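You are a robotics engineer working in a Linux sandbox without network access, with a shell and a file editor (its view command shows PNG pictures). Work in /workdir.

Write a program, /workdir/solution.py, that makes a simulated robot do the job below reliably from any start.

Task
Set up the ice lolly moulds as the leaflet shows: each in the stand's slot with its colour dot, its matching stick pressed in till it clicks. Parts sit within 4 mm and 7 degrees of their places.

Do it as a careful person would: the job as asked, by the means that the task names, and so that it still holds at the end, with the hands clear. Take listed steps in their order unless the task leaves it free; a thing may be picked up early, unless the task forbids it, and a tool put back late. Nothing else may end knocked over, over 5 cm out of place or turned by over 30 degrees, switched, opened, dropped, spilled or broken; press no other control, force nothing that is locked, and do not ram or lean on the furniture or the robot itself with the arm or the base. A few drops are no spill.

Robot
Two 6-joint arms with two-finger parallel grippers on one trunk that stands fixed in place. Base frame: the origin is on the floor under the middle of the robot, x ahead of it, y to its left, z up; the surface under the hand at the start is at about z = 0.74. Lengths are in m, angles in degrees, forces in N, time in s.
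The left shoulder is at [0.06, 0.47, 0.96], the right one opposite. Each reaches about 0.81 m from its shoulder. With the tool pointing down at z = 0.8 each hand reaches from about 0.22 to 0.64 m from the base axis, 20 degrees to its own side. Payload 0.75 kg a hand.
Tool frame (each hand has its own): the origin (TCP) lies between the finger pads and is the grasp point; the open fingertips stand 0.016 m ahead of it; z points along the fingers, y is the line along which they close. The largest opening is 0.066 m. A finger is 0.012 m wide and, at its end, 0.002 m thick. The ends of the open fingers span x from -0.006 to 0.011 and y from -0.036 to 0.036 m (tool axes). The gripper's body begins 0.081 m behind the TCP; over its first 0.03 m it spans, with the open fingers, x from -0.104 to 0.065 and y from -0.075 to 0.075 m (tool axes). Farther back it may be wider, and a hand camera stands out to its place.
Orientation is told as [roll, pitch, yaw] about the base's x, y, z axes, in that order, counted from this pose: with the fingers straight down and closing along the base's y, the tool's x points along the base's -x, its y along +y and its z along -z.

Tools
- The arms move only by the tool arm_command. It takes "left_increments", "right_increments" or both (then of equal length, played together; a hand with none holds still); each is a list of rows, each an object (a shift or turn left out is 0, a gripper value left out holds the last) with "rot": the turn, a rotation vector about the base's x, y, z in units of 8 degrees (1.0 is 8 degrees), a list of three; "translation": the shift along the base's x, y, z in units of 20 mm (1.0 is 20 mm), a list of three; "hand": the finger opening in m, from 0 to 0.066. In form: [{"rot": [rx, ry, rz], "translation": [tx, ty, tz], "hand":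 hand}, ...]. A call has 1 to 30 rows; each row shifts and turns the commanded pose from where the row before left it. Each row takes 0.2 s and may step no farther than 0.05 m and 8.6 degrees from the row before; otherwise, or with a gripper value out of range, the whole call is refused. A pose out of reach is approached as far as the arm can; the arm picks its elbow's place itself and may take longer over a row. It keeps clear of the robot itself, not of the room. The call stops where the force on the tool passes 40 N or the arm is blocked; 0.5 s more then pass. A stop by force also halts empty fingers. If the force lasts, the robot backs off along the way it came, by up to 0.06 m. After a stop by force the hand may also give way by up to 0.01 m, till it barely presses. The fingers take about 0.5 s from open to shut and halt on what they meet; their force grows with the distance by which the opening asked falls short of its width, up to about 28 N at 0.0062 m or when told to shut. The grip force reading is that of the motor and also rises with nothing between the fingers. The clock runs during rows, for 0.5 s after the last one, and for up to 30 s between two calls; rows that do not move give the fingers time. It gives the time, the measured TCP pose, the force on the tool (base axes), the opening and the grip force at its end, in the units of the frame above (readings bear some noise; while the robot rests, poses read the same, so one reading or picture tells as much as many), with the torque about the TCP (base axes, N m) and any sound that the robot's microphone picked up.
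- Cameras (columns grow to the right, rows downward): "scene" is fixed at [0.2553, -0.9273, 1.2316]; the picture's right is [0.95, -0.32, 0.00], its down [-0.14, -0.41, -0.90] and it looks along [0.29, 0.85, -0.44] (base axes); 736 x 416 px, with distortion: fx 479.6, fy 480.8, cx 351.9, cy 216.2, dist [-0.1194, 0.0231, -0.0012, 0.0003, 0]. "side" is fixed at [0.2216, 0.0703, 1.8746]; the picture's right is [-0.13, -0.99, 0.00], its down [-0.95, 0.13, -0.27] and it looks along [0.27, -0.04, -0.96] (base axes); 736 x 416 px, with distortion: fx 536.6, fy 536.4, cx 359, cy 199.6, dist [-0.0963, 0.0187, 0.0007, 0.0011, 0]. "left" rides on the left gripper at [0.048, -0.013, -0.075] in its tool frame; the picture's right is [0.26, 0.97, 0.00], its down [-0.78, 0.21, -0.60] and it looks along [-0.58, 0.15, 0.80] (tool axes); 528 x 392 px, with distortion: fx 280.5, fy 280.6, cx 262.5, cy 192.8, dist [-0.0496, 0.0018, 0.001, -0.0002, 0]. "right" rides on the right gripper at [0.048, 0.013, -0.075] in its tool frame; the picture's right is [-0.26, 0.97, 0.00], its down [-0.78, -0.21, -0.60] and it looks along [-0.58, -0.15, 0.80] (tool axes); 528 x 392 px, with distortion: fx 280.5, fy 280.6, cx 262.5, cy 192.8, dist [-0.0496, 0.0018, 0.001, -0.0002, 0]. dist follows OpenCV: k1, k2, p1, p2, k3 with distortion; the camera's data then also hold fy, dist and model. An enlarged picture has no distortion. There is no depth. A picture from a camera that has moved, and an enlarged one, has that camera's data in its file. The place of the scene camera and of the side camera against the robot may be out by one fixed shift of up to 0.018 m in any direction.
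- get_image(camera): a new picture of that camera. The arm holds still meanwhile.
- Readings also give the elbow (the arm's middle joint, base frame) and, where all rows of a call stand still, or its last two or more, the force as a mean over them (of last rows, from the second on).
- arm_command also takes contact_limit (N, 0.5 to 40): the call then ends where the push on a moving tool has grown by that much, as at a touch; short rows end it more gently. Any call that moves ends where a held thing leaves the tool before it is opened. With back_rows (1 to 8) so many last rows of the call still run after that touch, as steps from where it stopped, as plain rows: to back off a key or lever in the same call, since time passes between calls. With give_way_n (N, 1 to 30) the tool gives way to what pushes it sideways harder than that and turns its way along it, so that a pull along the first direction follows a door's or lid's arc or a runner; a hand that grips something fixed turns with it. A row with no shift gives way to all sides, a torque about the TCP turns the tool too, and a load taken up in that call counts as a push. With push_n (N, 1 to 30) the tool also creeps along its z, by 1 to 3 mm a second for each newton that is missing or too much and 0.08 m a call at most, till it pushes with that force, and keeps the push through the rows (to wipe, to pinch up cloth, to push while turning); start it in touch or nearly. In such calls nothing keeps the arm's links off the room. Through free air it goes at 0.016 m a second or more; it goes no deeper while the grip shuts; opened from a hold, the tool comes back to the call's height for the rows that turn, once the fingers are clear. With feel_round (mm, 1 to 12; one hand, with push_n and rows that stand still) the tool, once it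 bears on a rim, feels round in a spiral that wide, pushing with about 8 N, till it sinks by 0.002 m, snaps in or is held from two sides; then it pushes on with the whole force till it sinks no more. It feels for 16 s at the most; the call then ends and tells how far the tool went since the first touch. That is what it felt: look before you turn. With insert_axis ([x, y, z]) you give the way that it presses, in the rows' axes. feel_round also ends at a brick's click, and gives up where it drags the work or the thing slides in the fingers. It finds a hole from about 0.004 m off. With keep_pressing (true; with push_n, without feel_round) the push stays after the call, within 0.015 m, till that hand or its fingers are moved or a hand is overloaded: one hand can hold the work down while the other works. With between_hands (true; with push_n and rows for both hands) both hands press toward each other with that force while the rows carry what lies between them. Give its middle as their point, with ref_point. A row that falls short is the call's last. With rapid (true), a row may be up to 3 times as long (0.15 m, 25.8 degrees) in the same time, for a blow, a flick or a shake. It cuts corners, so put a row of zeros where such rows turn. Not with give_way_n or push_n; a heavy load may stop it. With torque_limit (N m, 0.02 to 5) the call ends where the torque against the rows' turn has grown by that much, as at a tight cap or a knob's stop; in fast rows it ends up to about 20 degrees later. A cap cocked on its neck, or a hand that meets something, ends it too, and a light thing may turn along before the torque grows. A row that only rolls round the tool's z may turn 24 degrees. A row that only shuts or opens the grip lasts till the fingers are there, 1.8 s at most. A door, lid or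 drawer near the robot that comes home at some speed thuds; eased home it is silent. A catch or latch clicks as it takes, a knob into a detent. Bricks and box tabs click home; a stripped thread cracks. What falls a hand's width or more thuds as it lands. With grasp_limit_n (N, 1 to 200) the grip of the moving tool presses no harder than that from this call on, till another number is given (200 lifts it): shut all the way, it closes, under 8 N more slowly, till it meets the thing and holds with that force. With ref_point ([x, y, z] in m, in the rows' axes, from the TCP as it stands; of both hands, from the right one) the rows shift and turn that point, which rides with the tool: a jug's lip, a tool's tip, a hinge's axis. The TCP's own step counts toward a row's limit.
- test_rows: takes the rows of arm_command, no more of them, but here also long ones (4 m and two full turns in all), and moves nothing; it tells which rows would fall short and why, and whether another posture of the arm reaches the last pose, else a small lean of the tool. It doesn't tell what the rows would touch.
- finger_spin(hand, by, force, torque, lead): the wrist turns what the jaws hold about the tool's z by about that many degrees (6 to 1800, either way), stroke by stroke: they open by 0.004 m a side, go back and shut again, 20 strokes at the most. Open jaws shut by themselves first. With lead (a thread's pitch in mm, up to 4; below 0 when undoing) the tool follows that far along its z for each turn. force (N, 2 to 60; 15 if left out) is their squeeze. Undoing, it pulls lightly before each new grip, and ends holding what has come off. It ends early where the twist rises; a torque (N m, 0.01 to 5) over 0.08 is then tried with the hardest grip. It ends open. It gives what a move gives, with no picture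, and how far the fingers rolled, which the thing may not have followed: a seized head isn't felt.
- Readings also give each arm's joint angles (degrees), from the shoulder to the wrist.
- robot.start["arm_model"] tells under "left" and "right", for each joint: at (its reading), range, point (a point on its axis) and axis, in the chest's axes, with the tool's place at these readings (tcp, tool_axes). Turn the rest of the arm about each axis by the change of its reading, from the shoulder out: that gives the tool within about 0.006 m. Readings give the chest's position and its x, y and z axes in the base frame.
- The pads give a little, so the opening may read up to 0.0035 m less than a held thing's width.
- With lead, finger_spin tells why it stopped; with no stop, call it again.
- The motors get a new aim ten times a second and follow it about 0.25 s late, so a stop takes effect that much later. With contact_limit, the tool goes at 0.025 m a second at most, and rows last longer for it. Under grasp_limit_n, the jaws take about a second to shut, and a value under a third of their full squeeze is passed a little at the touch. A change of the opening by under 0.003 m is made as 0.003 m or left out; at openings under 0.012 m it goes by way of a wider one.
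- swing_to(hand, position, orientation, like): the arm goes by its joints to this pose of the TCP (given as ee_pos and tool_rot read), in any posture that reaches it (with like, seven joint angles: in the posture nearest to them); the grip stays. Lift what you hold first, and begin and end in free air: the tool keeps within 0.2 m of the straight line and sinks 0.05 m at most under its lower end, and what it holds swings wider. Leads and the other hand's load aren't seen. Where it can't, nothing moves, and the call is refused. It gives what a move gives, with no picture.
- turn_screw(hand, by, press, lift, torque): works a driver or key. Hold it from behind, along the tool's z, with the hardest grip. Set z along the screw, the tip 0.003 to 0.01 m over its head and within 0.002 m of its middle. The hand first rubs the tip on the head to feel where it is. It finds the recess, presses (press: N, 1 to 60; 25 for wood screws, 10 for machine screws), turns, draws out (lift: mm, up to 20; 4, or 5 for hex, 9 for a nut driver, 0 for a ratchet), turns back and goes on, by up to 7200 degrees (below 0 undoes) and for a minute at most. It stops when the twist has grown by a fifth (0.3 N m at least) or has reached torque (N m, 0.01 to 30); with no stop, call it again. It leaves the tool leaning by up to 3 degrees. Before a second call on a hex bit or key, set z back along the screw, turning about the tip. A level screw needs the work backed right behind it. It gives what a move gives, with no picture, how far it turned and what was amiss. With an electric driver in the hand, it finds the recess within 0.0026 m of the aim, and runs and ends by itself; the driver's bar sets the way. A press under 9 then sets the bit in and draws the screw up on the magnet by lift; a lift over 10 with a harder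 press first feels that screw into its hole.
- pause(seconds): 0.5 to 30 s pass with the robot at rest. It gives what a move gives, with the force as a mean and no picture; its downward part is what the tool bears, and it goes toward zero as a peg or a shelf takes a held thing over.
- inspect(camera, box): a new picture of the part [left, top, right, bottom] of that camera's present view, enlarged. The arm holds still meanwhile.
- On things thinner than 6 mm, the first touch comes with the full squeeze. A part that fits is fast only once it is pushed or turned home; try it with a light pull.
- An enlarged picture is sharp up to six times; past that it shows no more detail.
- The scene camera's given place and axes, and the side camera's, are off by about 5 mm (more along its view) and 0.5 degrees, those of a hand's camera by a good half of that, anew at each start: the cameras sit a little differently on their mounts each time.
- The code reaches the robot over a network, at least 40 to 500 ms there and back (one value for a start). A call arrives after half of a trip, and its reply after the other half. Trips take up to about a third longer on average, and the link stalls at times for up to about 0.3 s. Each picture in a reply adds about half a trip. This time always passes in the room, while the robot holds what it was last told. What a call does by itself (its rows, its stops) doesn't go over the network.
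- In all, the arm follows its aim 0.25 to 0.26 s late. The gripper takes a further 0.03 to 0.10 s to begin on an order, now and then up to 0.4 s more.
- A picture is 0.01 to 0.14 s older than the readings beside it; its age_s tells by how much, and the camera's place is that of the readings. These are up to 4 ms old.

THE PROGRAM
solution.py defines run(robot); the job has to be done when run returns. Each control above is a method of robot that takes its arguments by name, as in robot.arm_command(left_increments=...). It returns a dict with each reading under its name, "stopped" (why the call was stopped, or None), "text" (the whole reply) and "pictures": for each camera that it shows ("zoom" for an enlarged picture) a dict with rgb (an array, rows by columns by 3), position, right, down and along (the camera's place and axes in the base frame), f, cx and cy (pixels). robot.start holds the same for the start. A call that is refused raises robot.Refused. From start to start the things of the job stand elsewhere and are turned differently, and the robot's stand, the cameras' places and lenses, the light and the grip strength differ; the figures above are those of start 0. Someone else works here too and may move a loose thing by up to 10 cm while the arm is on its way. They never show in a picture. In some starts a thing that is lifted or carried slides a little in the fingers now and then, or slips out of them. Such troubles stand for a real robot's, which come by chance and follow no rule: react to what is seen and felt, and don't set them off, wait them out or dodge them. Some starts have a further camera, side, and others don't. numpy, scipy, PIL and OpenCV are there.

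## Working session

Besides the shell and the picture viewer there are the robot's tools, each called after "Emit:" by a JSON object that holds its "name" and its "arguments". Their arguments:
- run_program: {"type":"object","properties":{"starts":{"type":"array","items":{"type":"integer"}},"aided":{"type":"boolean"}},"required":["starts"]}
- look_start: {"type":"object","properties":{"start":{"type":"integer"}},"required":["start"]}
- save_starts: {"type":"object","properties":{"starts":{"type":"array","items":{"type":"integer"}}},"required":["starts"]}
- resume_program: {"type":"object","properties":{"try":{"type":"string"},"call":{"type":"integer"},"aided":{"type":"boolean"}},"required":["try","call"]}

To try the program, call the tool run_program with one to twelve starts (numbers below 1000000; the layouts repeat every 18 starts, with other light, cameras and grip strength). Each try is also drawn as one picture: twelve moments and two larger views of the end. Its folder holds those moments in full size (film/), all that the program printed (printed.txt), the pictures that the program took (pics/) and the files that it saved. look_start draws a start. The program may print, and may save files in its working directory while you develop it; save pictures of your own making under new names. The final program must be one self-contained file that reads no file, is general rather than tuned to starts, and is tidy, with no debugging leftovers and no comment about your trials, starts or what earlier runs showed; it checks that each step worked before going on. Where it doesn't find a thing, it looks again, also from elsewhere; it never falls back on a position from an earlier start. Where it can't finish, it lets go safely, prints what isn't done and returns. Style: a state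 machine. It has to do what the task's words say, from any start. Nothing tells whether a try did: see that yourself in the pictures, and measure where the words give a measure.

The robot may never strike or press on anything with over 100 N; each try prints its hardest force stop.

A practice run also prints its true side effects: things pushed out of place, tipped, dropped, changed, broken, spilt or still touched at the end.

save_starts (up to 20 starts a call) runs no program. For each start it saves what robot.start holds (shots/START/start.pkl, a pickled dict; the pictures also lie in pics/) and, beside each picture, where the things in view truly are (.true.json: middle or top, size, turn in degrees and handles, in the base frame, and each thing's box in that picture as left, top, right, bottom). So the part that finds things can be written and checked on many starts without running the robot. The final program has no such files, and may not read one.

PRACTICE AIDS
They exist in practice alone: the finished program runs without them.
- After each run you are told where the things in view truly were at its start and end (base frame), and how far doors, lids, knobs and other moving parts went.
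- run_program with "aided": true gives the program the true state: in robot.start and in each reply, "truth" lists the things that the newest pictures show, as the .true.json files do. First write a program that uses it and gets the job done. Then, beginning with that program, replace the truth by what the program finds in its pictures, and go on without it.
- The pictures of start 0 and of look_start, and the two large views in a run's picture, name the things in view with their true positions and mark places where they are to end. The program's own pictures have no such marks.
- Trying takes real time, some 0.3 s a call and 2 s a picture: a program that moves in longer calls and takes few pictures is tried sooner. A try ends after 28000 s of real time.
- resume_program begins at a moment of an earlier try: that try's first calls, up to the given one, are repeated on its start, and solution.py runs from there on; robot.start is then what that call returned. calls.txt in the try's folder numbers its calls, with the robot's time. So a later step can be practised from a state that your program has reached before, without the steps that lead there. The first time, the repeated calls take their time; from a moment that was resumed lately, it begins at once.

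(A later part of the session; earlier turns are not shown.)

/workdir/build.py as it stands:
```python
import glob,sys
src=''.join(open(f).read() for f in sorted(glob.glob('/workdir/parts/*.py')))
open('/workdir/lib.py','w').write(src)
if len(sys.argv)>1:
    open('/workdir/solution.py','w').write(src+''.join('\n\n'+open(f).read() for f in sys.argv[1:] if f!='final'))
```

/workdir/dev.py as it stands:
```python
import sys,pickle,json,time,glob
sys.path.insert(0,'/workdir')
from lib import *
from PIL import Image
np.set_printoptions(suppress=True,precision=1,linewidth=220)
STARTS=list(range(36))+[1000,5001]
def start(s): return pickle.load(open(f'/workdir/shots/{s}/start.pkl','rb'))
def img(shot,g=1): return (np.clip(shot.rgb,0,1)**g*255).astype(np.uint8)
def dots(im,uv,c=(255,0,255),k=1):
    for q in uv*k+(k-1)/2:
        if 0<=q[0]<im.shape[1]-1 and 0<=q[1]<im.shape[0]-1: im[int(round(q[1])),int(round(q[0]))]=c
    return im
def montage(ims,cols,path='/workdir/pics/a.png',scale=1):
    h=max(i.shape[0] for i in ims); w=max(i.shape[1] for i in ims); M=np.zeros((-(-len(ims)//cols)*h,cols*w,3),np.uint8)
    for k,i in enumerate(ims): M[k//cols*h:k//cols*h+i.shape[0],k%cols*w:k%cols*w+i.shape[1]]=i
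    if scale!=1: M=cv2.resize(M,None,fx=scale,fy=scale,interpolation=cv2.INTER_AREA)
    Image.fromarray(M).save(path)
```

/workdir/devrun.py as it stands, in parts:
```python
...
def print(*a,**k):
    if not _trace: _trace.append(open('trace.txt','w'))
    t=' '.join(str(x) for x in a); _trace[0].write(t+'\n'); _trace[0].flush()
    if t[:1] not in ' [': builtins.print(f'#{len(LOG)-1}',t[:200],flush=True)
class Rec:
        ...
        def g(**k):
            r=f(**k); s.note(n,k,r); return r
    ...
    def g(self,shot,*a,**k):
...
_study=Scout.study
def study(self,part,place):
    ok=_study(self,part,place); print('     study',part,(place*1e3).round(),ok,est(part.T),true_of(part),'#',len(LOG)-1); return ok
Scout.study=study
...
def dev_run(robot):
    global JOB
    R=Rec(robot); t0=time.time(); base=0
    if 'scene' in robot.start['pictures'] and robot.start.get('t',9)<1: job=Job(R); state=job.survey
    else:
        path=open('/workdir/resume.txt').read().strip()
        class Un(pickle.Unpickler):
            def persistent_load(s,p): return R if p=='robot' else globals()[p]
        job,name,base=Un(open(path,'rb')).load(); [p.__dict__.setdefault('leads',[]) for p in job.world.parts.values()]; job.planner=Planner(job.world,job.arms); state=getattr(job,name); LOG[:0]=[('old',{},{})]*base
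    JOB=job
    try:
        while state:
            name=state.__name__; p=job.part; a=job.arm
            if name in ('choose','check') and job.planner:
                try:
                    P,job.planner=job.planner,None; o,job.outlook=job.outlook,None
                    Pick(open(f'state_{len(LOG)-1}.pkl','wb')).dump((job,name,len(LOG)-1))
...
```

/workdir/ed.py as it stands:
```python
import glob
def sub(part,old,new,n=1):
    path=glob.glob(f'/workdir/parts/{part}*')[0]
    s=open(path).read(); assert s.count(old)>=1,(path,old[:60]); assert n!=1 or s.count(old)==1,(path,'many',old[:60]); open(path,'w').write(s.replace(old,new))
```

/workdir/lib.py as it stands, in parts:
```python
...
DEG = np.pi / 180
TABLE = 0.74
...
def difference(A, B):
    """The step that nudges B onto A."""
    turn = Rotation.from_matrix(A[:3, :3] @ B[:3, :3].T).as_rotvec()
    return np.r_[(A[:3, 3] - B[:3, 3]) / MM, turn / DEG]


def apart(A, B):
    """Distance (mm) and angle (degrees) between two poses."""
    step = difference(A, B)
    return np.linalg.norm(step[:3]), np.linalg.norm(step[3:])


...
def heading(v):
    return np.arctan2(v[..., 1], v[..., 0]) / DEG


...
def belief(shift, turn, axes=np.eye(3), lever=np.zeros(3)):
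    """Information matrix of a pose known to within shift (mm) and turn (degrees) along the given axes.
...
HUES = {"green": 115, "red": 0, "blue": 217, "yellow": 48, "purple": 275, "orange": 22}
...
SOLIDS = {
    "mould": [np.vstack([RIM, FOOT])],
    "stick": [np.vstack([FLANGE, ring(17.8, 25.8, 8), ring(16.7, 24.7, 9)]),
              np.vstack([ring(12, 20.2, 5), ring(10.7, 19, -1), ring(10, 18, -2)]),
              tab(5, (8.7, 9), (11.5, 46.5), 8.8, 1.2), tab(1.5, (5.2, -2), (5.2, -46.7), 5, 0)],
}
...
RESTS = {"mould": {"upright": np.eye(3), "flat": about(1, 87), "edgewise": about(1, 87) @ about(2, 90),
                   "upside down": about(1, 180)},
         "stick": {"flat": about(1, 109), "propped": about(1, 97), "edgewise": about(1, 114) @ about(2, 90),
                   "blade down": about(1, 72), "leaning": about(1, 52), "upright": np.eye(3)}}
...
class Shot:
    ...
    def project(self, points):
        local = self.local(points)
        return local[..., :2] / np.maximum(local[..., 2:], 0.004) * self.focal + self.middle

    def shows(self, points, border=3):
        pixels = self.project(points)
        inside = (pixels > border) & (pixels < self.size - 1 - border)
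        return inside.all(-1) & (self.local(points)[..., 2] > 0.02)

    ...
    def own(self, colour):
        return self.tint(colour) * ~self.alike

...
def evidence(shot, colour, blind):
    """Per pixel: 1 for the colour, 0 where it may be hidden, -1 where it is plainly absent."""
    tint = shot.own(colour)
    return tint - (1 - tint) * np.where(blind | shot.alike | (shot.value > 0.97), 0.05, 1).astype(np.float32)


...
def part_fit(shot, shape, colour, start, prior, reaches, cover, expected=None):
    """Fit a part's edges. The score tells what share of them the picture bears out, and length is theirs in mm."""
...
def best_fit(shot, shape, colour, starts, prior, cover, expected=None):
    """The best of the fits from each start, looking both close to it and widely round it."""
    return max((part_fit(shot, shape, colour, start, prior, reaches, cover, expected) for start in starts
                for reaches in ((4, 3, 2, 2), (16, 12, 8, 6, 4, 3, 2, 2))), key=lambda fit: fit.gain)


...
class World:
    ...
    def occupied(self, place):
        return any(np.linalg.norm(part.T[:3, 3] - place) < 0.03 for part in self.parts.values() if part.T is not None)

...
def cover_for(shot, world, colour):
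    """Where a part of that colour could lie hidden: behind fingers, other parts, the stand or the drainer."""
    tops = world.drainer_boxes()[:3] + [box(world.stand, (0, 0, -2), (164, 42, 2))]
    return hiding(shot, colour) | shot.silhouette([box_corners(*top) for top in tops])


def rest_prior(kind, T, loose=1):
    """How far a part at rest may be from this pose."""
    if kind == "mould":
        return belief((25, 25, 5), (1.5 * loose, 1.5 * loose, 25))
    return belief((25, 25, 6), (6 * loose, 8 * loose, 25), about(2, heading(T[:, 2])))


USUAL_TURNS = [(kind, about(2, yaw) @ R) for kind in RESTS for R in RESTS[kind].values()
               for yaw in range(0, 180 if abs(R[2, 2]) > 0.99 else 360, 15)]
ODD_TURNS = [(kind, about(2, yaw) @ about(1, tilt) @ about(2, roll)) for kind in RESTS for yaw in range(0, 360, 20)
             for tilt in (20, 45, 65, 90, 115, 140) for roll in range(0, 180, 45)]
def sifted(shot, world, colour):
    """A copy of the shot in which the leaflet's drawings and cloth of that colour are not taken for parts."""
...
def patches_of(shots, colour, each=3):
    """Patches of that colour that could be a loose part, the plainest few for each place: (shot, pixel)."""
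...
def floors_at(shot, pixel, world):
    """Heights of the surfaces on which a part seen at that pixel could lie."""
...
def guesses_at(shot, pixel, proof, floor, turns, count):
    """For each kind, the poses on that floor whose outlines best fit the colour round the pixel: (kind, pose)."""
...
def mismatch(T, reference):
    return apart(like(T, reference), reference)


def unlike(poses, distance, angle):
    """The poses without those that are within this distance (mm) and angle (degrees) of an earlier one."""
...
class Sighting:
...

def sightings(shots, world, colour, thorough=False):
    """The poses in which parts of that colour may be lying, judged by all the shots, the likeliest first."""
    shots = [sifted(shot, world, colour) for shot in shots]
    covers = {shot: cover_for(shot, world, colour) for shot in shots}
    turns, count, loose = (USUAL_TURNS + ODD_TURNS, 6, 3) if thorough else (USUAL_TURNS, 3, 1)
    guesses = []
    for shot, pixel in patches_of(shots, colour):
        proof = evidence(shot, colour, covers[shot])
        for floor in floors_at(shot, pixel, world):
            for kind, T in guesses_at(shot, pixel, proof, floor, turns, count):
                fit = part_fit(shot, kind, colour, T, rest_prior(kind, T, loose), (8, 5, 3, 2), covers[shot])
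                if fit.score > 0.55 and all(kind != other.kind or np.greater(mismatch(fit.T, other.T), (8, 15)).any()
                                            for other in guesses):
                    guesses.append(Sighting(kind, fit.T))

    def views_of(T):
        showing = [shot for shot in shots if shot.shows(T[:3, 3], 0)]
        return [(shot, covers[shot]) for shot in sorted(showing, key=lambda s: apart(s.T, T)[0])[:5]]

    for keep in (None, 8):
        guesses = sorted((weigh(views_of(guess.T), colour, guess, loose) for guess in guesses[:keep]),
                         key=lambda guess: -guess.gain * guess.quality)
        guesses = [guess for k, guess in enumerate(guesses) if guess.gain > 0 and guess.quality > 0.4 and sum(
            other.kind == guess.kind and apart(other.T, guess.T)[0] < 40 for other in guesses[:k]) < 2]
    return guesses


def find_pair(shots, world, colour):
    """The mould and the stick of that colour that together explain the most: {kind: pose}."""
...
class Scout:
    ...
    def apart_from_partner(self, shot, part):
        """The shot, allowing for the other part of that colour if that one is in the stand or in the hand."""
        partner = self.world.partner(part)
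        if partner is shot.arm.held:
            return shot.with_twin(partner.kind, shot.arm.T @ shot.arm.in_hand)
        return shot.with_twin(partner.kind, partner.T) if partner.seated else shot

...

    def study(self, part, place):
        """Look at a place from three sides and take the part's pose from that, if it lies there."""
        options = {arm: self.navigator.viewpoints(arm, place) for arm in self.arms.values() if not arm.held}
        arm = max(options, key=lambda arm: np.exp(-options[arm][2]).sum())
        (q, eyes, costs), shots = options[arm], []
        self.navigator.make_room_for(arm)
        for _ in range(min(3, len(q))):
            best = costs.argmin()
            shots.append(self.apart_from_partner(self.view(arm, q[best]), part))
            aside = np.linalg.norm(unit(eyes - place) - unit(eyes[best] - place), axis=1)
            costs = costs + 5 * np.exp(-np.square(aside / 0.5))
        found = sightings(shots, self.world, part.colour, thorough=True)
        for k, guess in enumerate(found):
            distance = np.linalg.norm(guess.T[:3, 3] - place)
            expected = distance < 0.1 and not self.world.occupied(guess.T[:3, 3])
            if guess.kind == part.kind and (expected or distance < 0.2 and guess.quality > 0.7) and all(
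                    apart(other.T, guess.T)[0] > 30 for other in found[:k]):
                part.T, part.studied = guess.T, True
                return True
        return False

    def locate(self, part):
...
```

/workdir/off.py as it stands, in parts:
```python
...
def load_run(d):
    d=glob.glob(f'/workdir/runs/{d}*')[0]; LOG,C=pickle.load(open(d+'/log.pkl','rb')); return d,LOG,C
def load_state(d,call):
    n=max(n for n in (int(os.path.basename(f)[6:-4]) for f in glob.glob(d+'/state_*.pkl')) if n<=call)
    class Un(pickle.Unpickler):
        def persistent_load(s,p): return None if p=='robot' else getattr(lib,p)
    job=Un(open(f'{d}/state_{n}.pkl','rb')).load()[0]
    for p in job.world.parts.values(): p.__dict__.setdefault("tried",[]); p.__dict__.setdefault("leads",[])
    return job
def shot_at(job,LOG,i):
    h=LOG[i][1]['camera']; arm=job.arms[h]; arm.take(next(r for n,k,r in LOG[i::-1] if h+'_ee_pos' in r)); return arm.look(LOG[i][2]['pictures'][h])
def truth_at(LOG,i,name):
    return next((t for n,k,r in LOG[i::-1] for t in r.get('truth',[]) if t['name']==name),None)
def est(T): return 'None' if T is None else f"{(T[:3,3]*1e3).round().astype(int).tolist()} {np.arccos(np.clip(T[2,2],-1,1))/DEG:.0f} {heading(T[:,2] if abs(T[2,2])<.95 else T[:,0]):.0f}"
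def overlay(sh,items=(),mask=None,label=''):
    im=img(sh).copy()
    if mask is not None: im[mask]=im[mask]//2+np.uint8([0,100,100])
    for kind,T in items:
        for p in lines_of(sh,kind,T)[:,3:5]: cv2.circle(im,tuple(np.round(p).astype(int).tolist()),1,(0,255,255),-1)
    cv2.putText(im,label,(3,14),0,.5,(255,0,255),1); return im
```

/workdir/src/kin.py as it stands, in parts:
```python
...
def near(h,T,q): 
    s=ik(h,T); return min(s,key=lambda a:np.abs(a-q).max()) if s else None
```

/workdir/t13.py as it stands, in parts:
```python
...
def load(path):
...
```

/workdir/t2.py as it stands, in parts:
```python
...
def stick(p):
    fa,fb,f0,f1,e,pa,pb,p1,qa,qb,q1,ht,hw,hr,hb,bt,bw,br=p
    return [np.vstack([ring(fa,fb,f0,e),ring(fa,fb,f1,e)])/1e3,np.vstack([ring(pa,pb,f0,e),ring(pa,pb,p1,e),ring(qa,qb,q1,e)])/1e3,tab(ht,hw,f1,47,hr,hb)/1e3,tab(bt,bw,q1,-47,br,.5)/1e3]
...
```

```bash
cd /workdir && python - <<'EOF'
from ed import sub
sub('80','''    def study(self, part, place):
        """Look at a place from three sides and take the part's pose from that, if it lies there."""''',
'''    def study(self, part, place, follow_up=True):
        """Look at a place from three sides and take the part's pose from that, if it lies there.
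        If it seems to lie farther off, go and look there."""''')
sub('80','''        for k, guess in enumerate(found):
            distance = np.linalg.norm(guess.T[:3, 3] - place)
            expected = distance < 0.1 and not self.world.occupied(guess.T[:3, 3])
            if guess.kind == part.kind and (expected or distance < 0.2 and guess.quality > 0.7) and all(
                    apart(other.T, guess.T)[0] > 30 for other in found[:k]):
                part.T, part.studied = guess.T, True
                return True
        return False
''','''        found = [guess for k, guess in enumerate(found)
                 if guess.kind == part.kind and all(apart(other.T, guess.T)[0] > 30 for other in found[:k])]
        for guess in found:
            distance = np.linalg.norm(guess.T[:3, 3] - place)
            if distance < 0.1 and not self.world.occupied(guess.T[:3, 3]) or distance < 0.2 and guess.quality > 0.7:
                part.T, part.studied = guess.T, True
                return True
        farther = [guess.T[:3, 3] for guess in found if guess.quality > 0.7]
        return bool(follow_up and farther) and self.study(part, farther[0], follow_up=False)
''')
s=open('devrun.py').read().replace("def study(self,part,place):\n    ok=_study(self,part,place);","def study(self,part,place,**k):\n    ok=_study(self,part,place,**k);"); open('devrun.py','w').write(s)
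EOF
python build.py && python lint.py; cat > g4.py <<'EOF'
# survey and studies, without and with glare, against the truth
from off import *
import re
def err(T,t):
    if T is None: return 'none'
    d=np.linalg.norm(T[:3,3]*1e3-np.array(t['centre'])*1e3); tilt=np.arccos(np.clip(T[2,2],-1,1))/DEG
    a=abs((heading(T[:,2])-t['yaw']+90)%180-90) if 40<t['tilt']<140 else 0
    return 'ok' if d<22 and abs(tilt-t['tilt'])<15 else f'BAD{d:.0f}/{tilt-t["tilt"]:.0f}'
for d in [d for pat in sys.argv[1:] for d in sorted(glob.glob(f'/workdir/runs/{pat}*'))]:
    LOG,C=pickle.load(open(d+'/log.pkl','rb')); n=min(int(os.path.basename(f)[6:-4]) for f in glob.glob(d+'/state_*.pkl'))
    job=load_state(d,n); shots=[shot_at(job,LOG,i) for i in range(n+1) if LOG[i][0]=='get_image']; out=[]
    for p in job.world.parts.values(): p.old,p.T=p.T,None
    for colour in HUES:
        r=find_pair(shots,job.world,colour)
        for kind in SOLIDS:
            t=truth_at(LOG,n,f'{colour} lolly {kind}'); a,b=err(job.world.parts[kind,colour].old,t),err(r.get(kind),t)
            if (a,b)!=('ok','ok'): out.append(f'{colour[0]}{kind[0]} {a}>{b}')
    print(d.split('/')[-1],'survey',out,flush=True); out=[]
    for m in re.finditer(r' study (\w+) (\w+) \[([^\]]*)\] (\w+) .*# (\d+)',open(d+'/trace.txt').read()):
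        c=int(m[5]); job=load_state(d,c); part=job.world.parts[m[2],m[1]]; place=np.array(m[3].split(),float)/1e3; t=truth_at(LOG,c,f'{m[1]} lolly {m[2]}'); part.T=None
        S=[job.scout.apart_from_partner(shot_at(job,LOG,i),part) for i in [i for i in range(c+1) if LOG[i][0]=='get_image'][-3:]]
        F=sightings(S,job.world,part.colour,True); F=[g for k,g in enumerate(F) if g.kind==part.kind and all(apart(o.T,g.T)[0]>30 for o in F[:k])]
        T=next((g.T for g in F for x in [np.linalg.norm(g.T[:3,3]-place)] if x<.1 and not job.world.occupied(g.T[:3,3]) or x<.2 and g.quality>.7),None)
        out.append(f"{c}{m[1][0]}{m[2][0]}({np.linalg.norm(place-t['centre'])*1e3:.0f}) {m[4][0]}>{err(T,t)}")
    print('    studies',' '.join(out),flush=True)
EOF
(timeout 560 python g4.py 043_start123448 043_start228 > g4a.txt 2>&1 &  timeout 560 python g4.py 039_start220 032_start57 035_start95 037_start210 032_start60 035_start65 > g4b.txt 2>&1; wait); cat g4a.txt g4b.txt
```

```text
dups []
no docstring: ['__init__', '__init__', '__init__']
043_start123448 survey ['bs none>none']
    studies 80bs(9) F>none 87bs(610) F>none 95bs(80) F>none 132bs(10) T>ok 614ys(9) F>ok 620ys(170) F>none 658ys(9) T>ok 787os(11) T>ok 831os(10) F>none 840os(163) T>ok 884os(10) F>none 891os(164) F>none 899os(398) T>none 956ys(10) T>ok 996ys(9) T>ok 1040os(12) T>ok 1085os(10) T>none 1124os(599) F>none 1132os(14) T>none
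043_start228 survey []
    studies 321om(7) T>ok 361om(8) T>ok 670ys(7) T>ok
039_start220 survey ['bs none>none']
    studies 80bs(10) T>BAD9/-38 523bs(9) F>none 529bs(334) F>none 567bs(9) T>ok
032_start57 survey []
    studies 
035_start95 survey []
    studies 127rm(10) T>ok 224ym(12) T>ok 401gs(8) T>ok 529bs(8) T>ok
037_start210 survey []
    studies 317om(8) T>ok 500gs(12) T>ok 538gs(12) T>ok 575gs(12) T>ok 612gs(13) T>ok 649gs(13) T>ok 686gs(13) T>ok
032_start60 survey []
    studies 109gm(4) T>ok 204bm(5) T>ok 412rs(4) T>ok 536ys(5) T>ok
035_start65 survey []
    studies 
```

```bash
cd /workdir && cat > g5.py <<'EOF'
from off import *
ims=[]
for run,c,colour in (('043_start123448',80,'blue'),('039_start220',523,'blue'),('043_start123448',831,'orange'),('043_start123448',1085,'orange')):
    d,LOG,C=load_run(run); job=load_state(d,c); part=job.world.parts['stick',colour]; t=np.array(truth_at(LOG,c,f'{colour} lolly stick')['centre'])
    S=[job.scout.apart_from_partner(shot_at(job,LOG,i),part) for i in [i for i in range(c+1) if LOG[i][0]=='get_image'][-3:]]
    print(c,'patches',[(S2.T[0,3].round(2),px.round()) for S2,px in patches_of([sifted(s,job.world,colour) for s in S],colour)],[(g.kind,est(g.T),round(g.gain),round(g.quality,2)) for g in sightings(S,job.world,colour,True)])
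    for s in S:
        x,y=s.project(t).astype(int); im=img(s); m=overlay(s,mask=s.own(colour)>.5); y0,x0=np.clip(y-80,0,232),np.clip(x-80,0,368)
        ims+=[cv2.resize(a[y0:y0+160,x0:x0+160],None,fx=1.5,fy=1.5) for a in (im,m)]
montage(ims,6)
EOF
python g5.py
```

```text
80 patches [(np.float64(0.67), array([266.,  48.])), (np.float64(0.61), array([296.,  48.])), (np.float64(0.6), array([248.,  26.])), (np.float64(0.6), array([ 27., 207.]))] []
523 patches [(np.float64(0.21), array([255.,  68.])), (np.float64(0.43), array([267.,  83.])), (np.float64(0.37), array([267.,  77.]))] []
831 patches [(np.float64(0.34), array([261.,  79.])), (np.float64(0.46), array([232.,  67.])), (np.float64(0.29), array([260.,  65.])), (np.float64(0.29), array([119., 242.]))] []
1085 patches [(np.float64(0.38), array([281.,  73.])), (np.float64(0.34), array([262.,  81.])), (np.float64(0.29), array([259.,  63.])), (np.float64(0.38), array([327., 247.])), (np.float64(0.38), array([249., 141.])), (np.float64(0.29), array([118., 242.]))] [('stick', '[467, -730, 762] 97 179', 32, np.float64(0.63)), ('stick', '[485, -586, 771] 83 6', 21, np.float64(0.72)), ('mould', '[603, -171, 780] 180 -15', 2, np.float64(0.56)), ('mould', '[586, -127, 781] 116 -61', 2, np.float64(0.48))]
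```

View /workdir/pics/a.png

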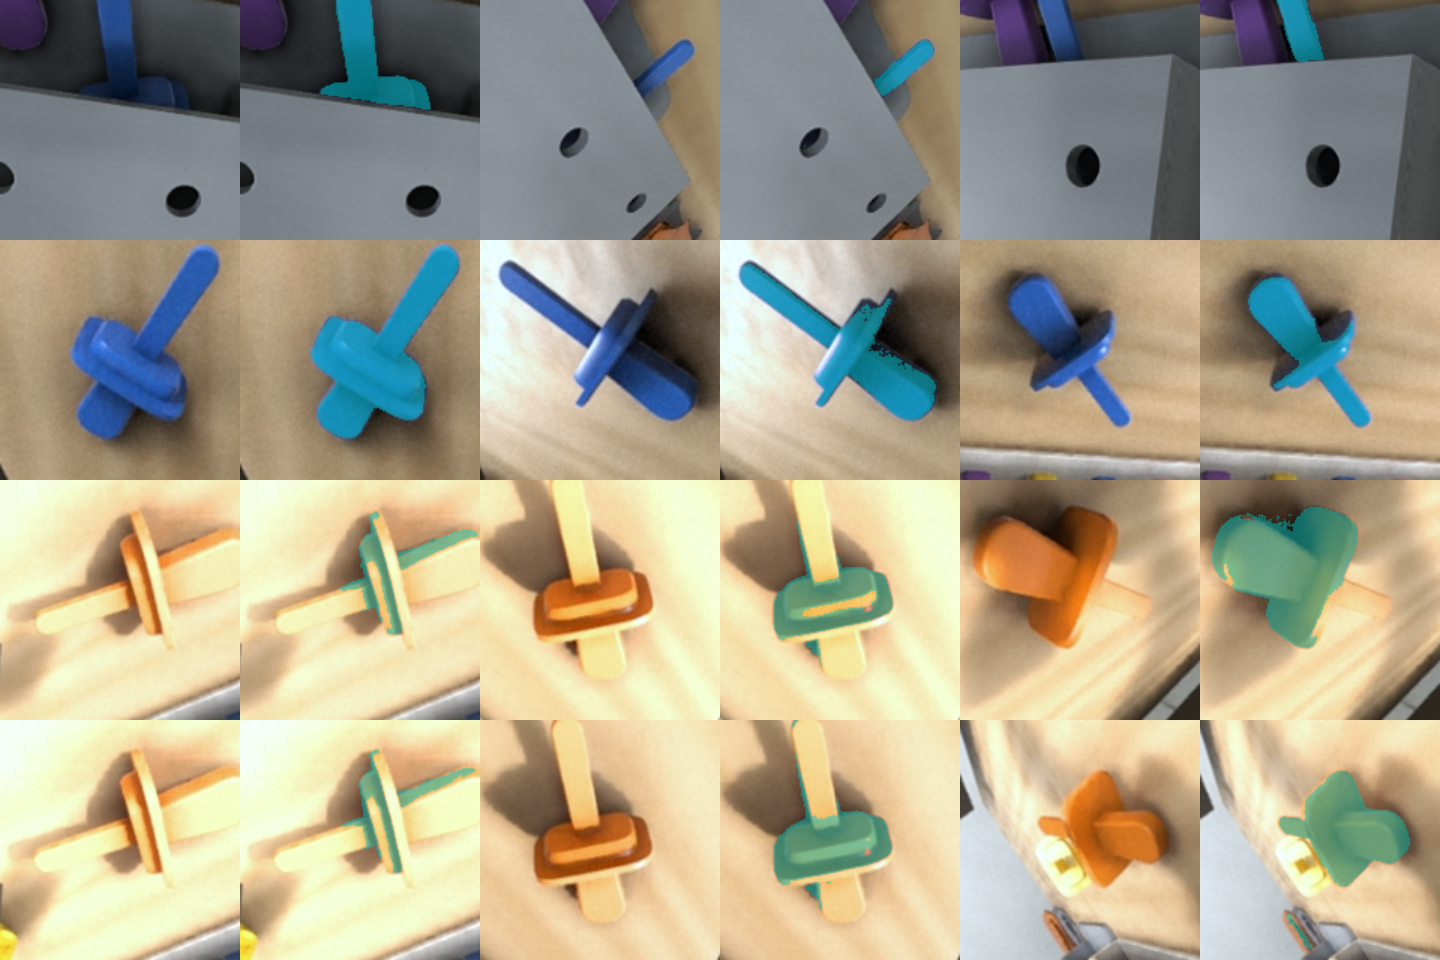

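```bash
cd /workdir && cat > g6.py <<'EOF'
from off import *
for run,c,colour in (('039_start220',523,'blue'),('043_start123448',831,'orange'),('043_start123448',1085,'orange')):
    d,LOG,C=load_run(run); job=load_state(d,c); part=job.world.parts['stick',colour]; tt=truth_at(LOG,c,f'{colour} lolly stick'); t=np.array(tt['centre']); w=job.world
    S=[sifted(job.scout.apart_from_partner(shot_at(job,LOG,i),part),w,colour) for i in [i for i in range(c+1) if LOG[i][0]=='get_image'][-3:]]
    cov={s:cover_for(s,w,colour) for s in S}; print(c,t,tt['tilt'],tt['yaw']); best=None
    for s,px in patches_of(S,colour)[:3]:
        proof=evidence(s,colour,cov[s]); R=[]
        for floor in floors_at(s,px,w):
            for kind,T in guesses_at(s,px,proof,floor,USUAL_TURNS+ODD_TURNS,6):
                if kind=='stick': f=part_fit(s,kind,colour,T,rest_prior(kind,T,3),(8,5,3,2),cov[s]); R.append((f.score,T,f.T))
        R.sort(key=lambda r:-r[0]); print('  view',S.index(s),floors_at(s,px,w).tolist(),[(round(a,2),est(c2)) for a,b,c2 in R[:2]])
        T=R[0][2]; print('      in each:',[round(part_fit(v,'stick',colour,T,belief([4]*3,[5]*3)+rest_prior('stick',T,3),(6,4,3,2),cov[v]).score,2) for v in S],
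           'wide:',[(round(f.score,2),difference(f.T,T)[:3].round().tolist()) for v in S for f in [best_fit(v,'stick',colour,[T],belief([4]*3,[5]*3)+rest_prior('stick',T,3),cov[v])]])
EOF
python g6.py | sed 's/np.float64//g'
```

```text
523 [ 0.4 -0.1  0.8] 109 -129.0
  view 2 [0.743] [((0.84), '[359, -79, 764] 121 -124'), ((0.82), '[356, -80, 767] 121 -124')]
      in each: [(0.87), (0.16), (0.84)] wide: [((0.93), [2.0, -1.0, -3.0]), ((0.95), [1.0, -0.0, -5.0]), ((0.84), [0.0, -0.0, -0.0])]
  view 1 [0.743] [((0.82), '[360, -81, 759] 118 -138'), ((0.75), '[360, -81, 759] 115 -135')]
      in each: [(0.06), (0.67), (-0.03)] wide: [((0.52), [1.0, 2.0, 3.0]), ((0.92), [-0.0, 4.0, -2.0]), ((0.48), [1.0, 4.0, 2.0])]
  view 0 [0.743] [((0.94), '[361, -80, 760] 110 -129'), ((0.56), '[362, -78, 766] 113 -126')]
      in each: [(0.94), (0.93), (0.92)] wide: [((0.94), [0.0, -0.0, -0.0]), ((0.93), [-1.0, 0.0, -1.0]), ((0.92), [1.0, 1.0, -2.0])]
831 [0.4 0.  0.8] 109 60.0
  view 1 [0.743] [((0.52), '[373, 10, 747] 7 43'), ((0.44), '[372, 8, 744] 14 89')]
      in each: [(0.23), (0.55), (-0.08)] wide: [((0.33), [-2.0, 2.0, -3.0]), ((0.57), [0.0, 0.0, 0.0]), ((0.01), [-2.0, -4.0, 4.0])]
  view 2 [0.743] [((0.35), '[403, 39, 768] 89 -163'), ((0.3), '[382, 18, 756] 96 -121')]
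      in each: [(0.15), (0.15), (0.38)] wide: [((0.16), [2.0, -0.0, 1.0]), ((0.2), [-1.0, -1.0, -0.0]), ((0.37), [0.0, 0.0, 0.0])]
  view 0 [0.743] []Traceback (most recent call last):
  File "/workdir/g6.py", line 12, in <module>
    T=R[0][2]; print('      in each:',[round(part_fit(v,'stick',colour,T,belief([4]*3,[5]*3)+rest_prior('stick',T,3),(6,4,3,2),cov[v]).score,2) for v in S],
      ~^^^
IndexError: list index out of range
```

```bash
cd /workdir && sed -n '/^class Part/,/^class World/p' parts/60_world.py; grep -n "leads\|\.lose(" parts/*.py
```

```text
class Part:
    """A mould or a stick. While its pose T is not known, leads are the places where it may be."""
    kind: str
    colour: str
    T: np.ndarray = None
    leads: list = field(default_factory=list)
    studied: bool = False
    seated: bool = False
    setbacks: int = 0
    stops: int = 0
    tried: list = field(default_factory=list)

    def __str__(self):
        return f"{self.colour} {self.kind}"

    def lose(self, near):
        self.T, self.leads, self.seated = None, [near[:3, 3]], False

    def boxes(self):
        if self.T is None:
            return [box(pose(p=place), (0, 0, 0), (35, 35, 48)) for place in self.leads]
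        return part_boxes(self.kind, self.T)


@dataclass
class World:
parts/60_world.py:121:    """A mould or a stick. While its pose T is not known, leads are the places where it may be."""
parts/60_world.py:125:    leads: list = field(default_factory=list)
parts/60_world.py:136:        self.T, self.leads, self.seated = None, [near[:3, 3]], False
parts/60_world.py:140:            return [box(pose(p=place), (0, 0, 0), (35, 35, 48)) for place in self.leads]
parts/80_scout.py:192:            part.lose(self.world.goal(part))
parts/80_scout.py:222:        last = part.leads[:1]
parts/80_scout.py:224:        leads = [guess.T[:3, 3] for guess in sightings(shots, world, part.colour) if guess.kind == part.kind][:2]
parts/80_scout.py:225:        leads += [np.r_[place[:2], TABLE + 0.025] for place in last]
parts/80_scout.py:226:        leads += [shot.on_level(pixel, TABLE + 0.025) for shot, pixel in patches_of(shots, part.colour, 1)]
parts/80_scout.py:227:        leads = sorted(leads, key=world.occupied)[:5]
parts/80_scout.py:229:            leads.append(world.drainer[:3, 3] - 0.04 * UP)
parts/80_scout.py:230:        part.leads = last + leads
parts/80_scout.py:231:        found = any(self.study(part, place) for k, place in enumerate(leads)
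parts/80_scout.py:232:                    if all(np.linalg.norm(place - other) > 0.05 for other in leads[:k]))
parts/80_scout.py:233:        part.leads = last
parts/90_job.py:108:            part.lose(part.T)
parts/90_job.py:124:            part.lose(part.T)
parts/90_job.py:137:            part.lose(part.T)
parts/90_job.py:202:        part.lose(part.T)
parts/90_job.py:358:                arm.held.lose(levelled(arm.T, TABLE + 0.025))
```

```bash
cd /workdir && python - <<'EOF'
from ed import sub
sub('60','''    """A mould or a stick. While its pose T is not known, leads are the places where it may be."""''',
'''    """A mould or a stick. While its pose T is not known, leads are the places and hints the poses it may be in."""''')
sub('60','''    leads: list = field(default_factory=list)
''','''    leads: list = field(default_factory=list)
    hints: list = field(default_factory=list)
''')
sub('60','''self.T, self.leads, self.seated = None, [near[:3, 3]], False''','''self.T, self.leads, self.hints, self.seated = None, [near[:3, 3]], [near], False''')
sub('65','''def sightings(shots, world, colour, thorough=False):
    """The poses in which parts of that colour may be lying, judged by all the shots, the likeliest first."""''',
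'''def sightings(shots, world, colour, thorough=False, hints=()):
    """The poses in which parts of that colour may be lying, judged by all the shots, the likeliest first.
    Hints are further guesses: (kind, pose)."""''')
sub('65','''    guesses = []
    for shot, pixel in patches_of(shots, colour):
        proof = evidence(shot, colour, covers[shot])
        for floor in floors_at(shot, pixel, world):
            for kind, T in guesses_at(shot, pixel, proof, floor, turns, count):
                fit = part_fit(shot, kind, colour, T, rest_prior(kind, T, loose), (8, 5, 3, 2), covers[shot])
                if fit.score > 0.55 and all(kind != other.kind or np.greater(mismatch(fit.T, other.T), (8, 15)).any()
                                            for other in guesses):
                    guesses.append(Sighting(kind, fit.T))
''','''    fits = [(kind, best_fit(shot, kind, colour, [T], rest_prior(kind, T), covers[shot]))
            for kind, T in hints for shot in shots if shot.shows(T[:3, 3])]
    for shot, pixel in patches_of(shots, colour):
        proof = evidence(shot, colour, covers[shot])
        fits += [(kind, part_fit(shot, kind, colour, T, rest_prior(kind, T, loose), (8, 5, 3, 2), covers[shot]))
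                 for floor in floors_at(shot, pixel, world)
                 for kind, T in guesses_at(shot, pixel, proof, floor, turns, count)]
    fits = sorted(((kind, fit) for kind, fit in fits if fit.score > 0.55), key=lambda found: -found[1].gain)
    guesses = [Sighting(kind, T) for kind in RESTS
               for T in unlike([fit.T for sort, fit in fits if sort == kind], 8, 15)]
''')
sub('80','''        found = sightings(shots, self.world, part.colour, thorough=True)
''','''        found = sightings(shots, self.world, part.colour, thorough=True, hints=[(part.kind, T) for T in part.hints])
''')
sub('80','''        leads = [guess.T[:3, 3] for guess in sightings(shots, world, part.colour) if guess.kind == part.kind][:2]
        leads += [np.r_[place[:2], TABLE + 0.025] for place in last]
''','''        seen = [guess.T for guess in sightings(shots, world, part.colour) if guess.kind == part.kind][:2]
        part.hints = part.hints[:1] + seen
        leads = [T[:3, 3] for T in seen] + [np.r_[place[:2], TABLE + 0.025] for place in last]
''')
s=open('off.py').read().replace('p.__dict__.setdefault("leads",[])','p.__dict__.setdefault("leads",[]); p.__dict__.setdefault("hints",[])'); open('off.py','w').write(s)
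s=open('devrun.py').read().replace("p.__dict__.setdefault('leads',[])","p.__dict__.setdefault('hints',[])"); open('devrun.py','w').write(s)
s=open('g4.py').read().replace("; part.T=None\n","""; part.T=None
        hints=[(part.kind,x['T']) for x in C if x['call']<c and x.get('colour')==part.colour and x.get('kind')==part.kind and x['name'] in('recognised','still_there')][-1:]
""").replace("part.colour,True);","part.colour,True,hints);"); open('g4.py','w').write(s)
EOF
python build.py && python lint.py; nohup python g4.py 043_start123448 043_start228 037 035 029 028 > g4a.txt 2>&1 &
cd /workdir; sleep 3; nohup python g4.py 039 032 031 030 > g4b.txt 2>&1 &
sleep 570; cat /workdir/g4a.txt /workdir/g4b.txt | grep -v -E "survey \[\]$|studies $"
```

```text
dups []
no docstring: ['__init__', '__init__', '__init__']
043_start123448 survey ['bs none>none']
    studies 80bs(9) F>none 87bs(610) F>none 95bs(80) F>none 132bs(10) T>ok 614ys(9) F>ok 620ys(170) F>none 658ys(9) T>ok 787os(11) T>ok 831os(10) F>ok 840os(163) T>none 884os(10) F>ok 891os(164) F>ok 899os(398) T>none 956ys(10) T>ok 996ys(9) T>ok 1040os(12) T>ok 1085os(10) T>ok 1124os(599) F>none 1132os(14) T>ok
    studies 321om(7) T>ok 361om(8) T>ok 670ys(7) T>ok
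    studies 317om(8) T>ok 500gs(12) T>ok 538gs(12) T>ok 575gs(12) T>ok 612gs(13) T>ok 649gs(13) T>ok 686gs(13) T>ok
    studies 423bs(3) T>ok
    studies 288gs(3) T>ok 342gs(1) T>ok 397gs(1) T>ok 574gs(1) T>ok
    studies 456ps(2) T>ok
035_start69 survey ['ps none>none']
    studies 81ps(9) T>ok
    studies 113rm(6) T>ok 210ym(8) T>ok 293pm(8) T>ok 467gs(13) T>ok 506gs(13) T>ok 594rs(11) T>ok 637rs(11) T>ok 723bs(11) T>ok 851ps(13) T>ok
    studies 120rm(8) T>ok 233bm(7) T>ok 522rs(9) T>ok 653ys(8) F>none 659ys(168) F>none 697ys(8) T>ok
039_start220 survey ['bs none>none']
    studies 80bs(10) T>BAD9/-38 523bs(9) F>ok 529bs(334) F>none 567bs(9) T>ok
032_start58 survey ['bs none>none']
    studies 80bs(9) T>ok
032_start59 survey ['pm BAD12/178>BAD12/178']
    studies 126rm(10) T>ok 226ym(10) T>ok 311pm(11) T>ok 437gs(7) T>ok 568bs(11) F>none 574bs(88) T>ok 643ys(6) T>ok
    studies 109gm(4) T>ok 204bm(5) T>ok 412rs(4) T>ok 536ys(5) T>ok
    studies 294bm(6) T>ok 617bs(7) T>ok
    studies 117rm(16) T>ok 211ym(16) T>ok 437rs(10) T>ok 572ys(10) T>ok
    studies 113rm(2) T>ok 209ym(1) T>ok 401rs(1) T>ok 541ys(2) T>ok
    studies 521ps(2) T>ok
031_start52 survey ['gm BAD6/178>BAD6/178']
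    studies 85gm(5) T>ok 647os(5) T>ok
```

```bash
cd /workdir; for i in $(seq 56); do pgrep -f g4.py >/dev/null || break; sleep 10; done; pgrep -f g4.py | wc -l; grep -c survey g4a.txt g4b.txt; cat g4a.txt g4b.txt | grep -E "survey \[.+\]|Error|Traceback"; cat g4a.txt g4b.txt | grep studies | grep -o -E "[TF]>[a-zA-Z]+" | sort | uniq -c; cat g4a.txt g4b.txt | awk '/survey/{r=$1} /T>none|BAD/&&/studies/{print r}'; cat g4a.txt g4b.txt | grep -o -E "[0-9]+[a-z]+\([0-9]+\) (T>none|.>BAD[^ ]*)"
```

```text
0
g4a.txt:33
g4b.txt:31
043_start123448 survey ['bs none>none']
035_start69 survey ['ps none>none']
029_start40 survey ['bs none>ok']
028_start12 survey ['gs none>ok', 'rs ok>none', 'ys none>none', 'ps none>none', 'os none>ok']
028_start15 survey ['ps ok>none']
039_start220 survey ['bs none>none']
032_start58 survey ['bs none>none']
032_start59 survey ['pm BAD12/178>BAD12/178']
031_start52 survey ['gm BAD6/178>BAD6/178']
     18 F>none
      5 F>ok
      3 T>BAD
      3 T>none
     87 T>ok
043_start123448
029_start40
028_start12
039_start220
840os(163) T>none
899os(398) T>none
80bs(8) T>BAD29/21
238gs(225) T>none
341ys(416) T>BAD398/-34
80bs(10) T>BAD9/-38
```

```bash
cd /workdir; cat > g7.py <<'EOF'
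from off import *
import lib_v6
for run,colour in (('028_start15','purple'),('028_start12','red')):
    d,LOG,C=load_run(run); n=min(int(os.path.basename(f)[6:-4]) for f in glob.glob(d+'/state_*.pkl'))
    job=load_state(d,n); shots=[shot_at(job,LOG,i) for i in range(n+1) if LOG[i][0]=='get_image']
    for p in job.world.parts.values(): p.T=None
    t=truth_at(LOG,n,f'{colour} lolly stick'); print(run,t['centre'],t['tilt'],t['yaw'])
    for L in (lib_v6,lib): print('   ',L.__name__,[(g.kind[0],est(g.T),round(g.gain),round(float(g.quality),2)) for g in L.sightings(shots,job.world,colour) if g.kind=='stick' and np.linalg.norm(g.T[:3,3]-t['centre'])<.05])
d,LOG,C=load_run('043_start123448'); c=840; job=load_state(d,c); part=job.world.parts['stick','orange']
S=[job.scout.apart_from_partner(shot_at(job,LOG,i),part) for i in [i for i in range(c+1) if LOG[i][0]=='get_image'][-3:]]
print([(g.kind[0],est(g.T),round(g.gain),round(float(g.quality),2)) for g in sightings(S,job.world,'orange',True)], [(str(p),est(p.T)) for p in job.world.parts.values() if p.colour=='orange'])
EOF
python g7.py
```

```text
028_start15 [0.523, -0.351, 0.77] 55 -177.0
    lib_v6 []
    lib []
028_start12 [0.457, -0.384, 0.76] 109 -175.0
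    lib_v6 []
    lib []
[('s', '[369, 2, 759] 109 60', 52, 0.71)] [('orange mould', '[502, -179, 785] 0 -90'), ('orange stick', '[369, 2, 759] 109 60')]
```

```bash
cd /workdir; python build.py devrun.py; rm -f resume.txt; df -h . | tail -1
```

```text
/dev/vda        252G   39G   43G  49% /
```

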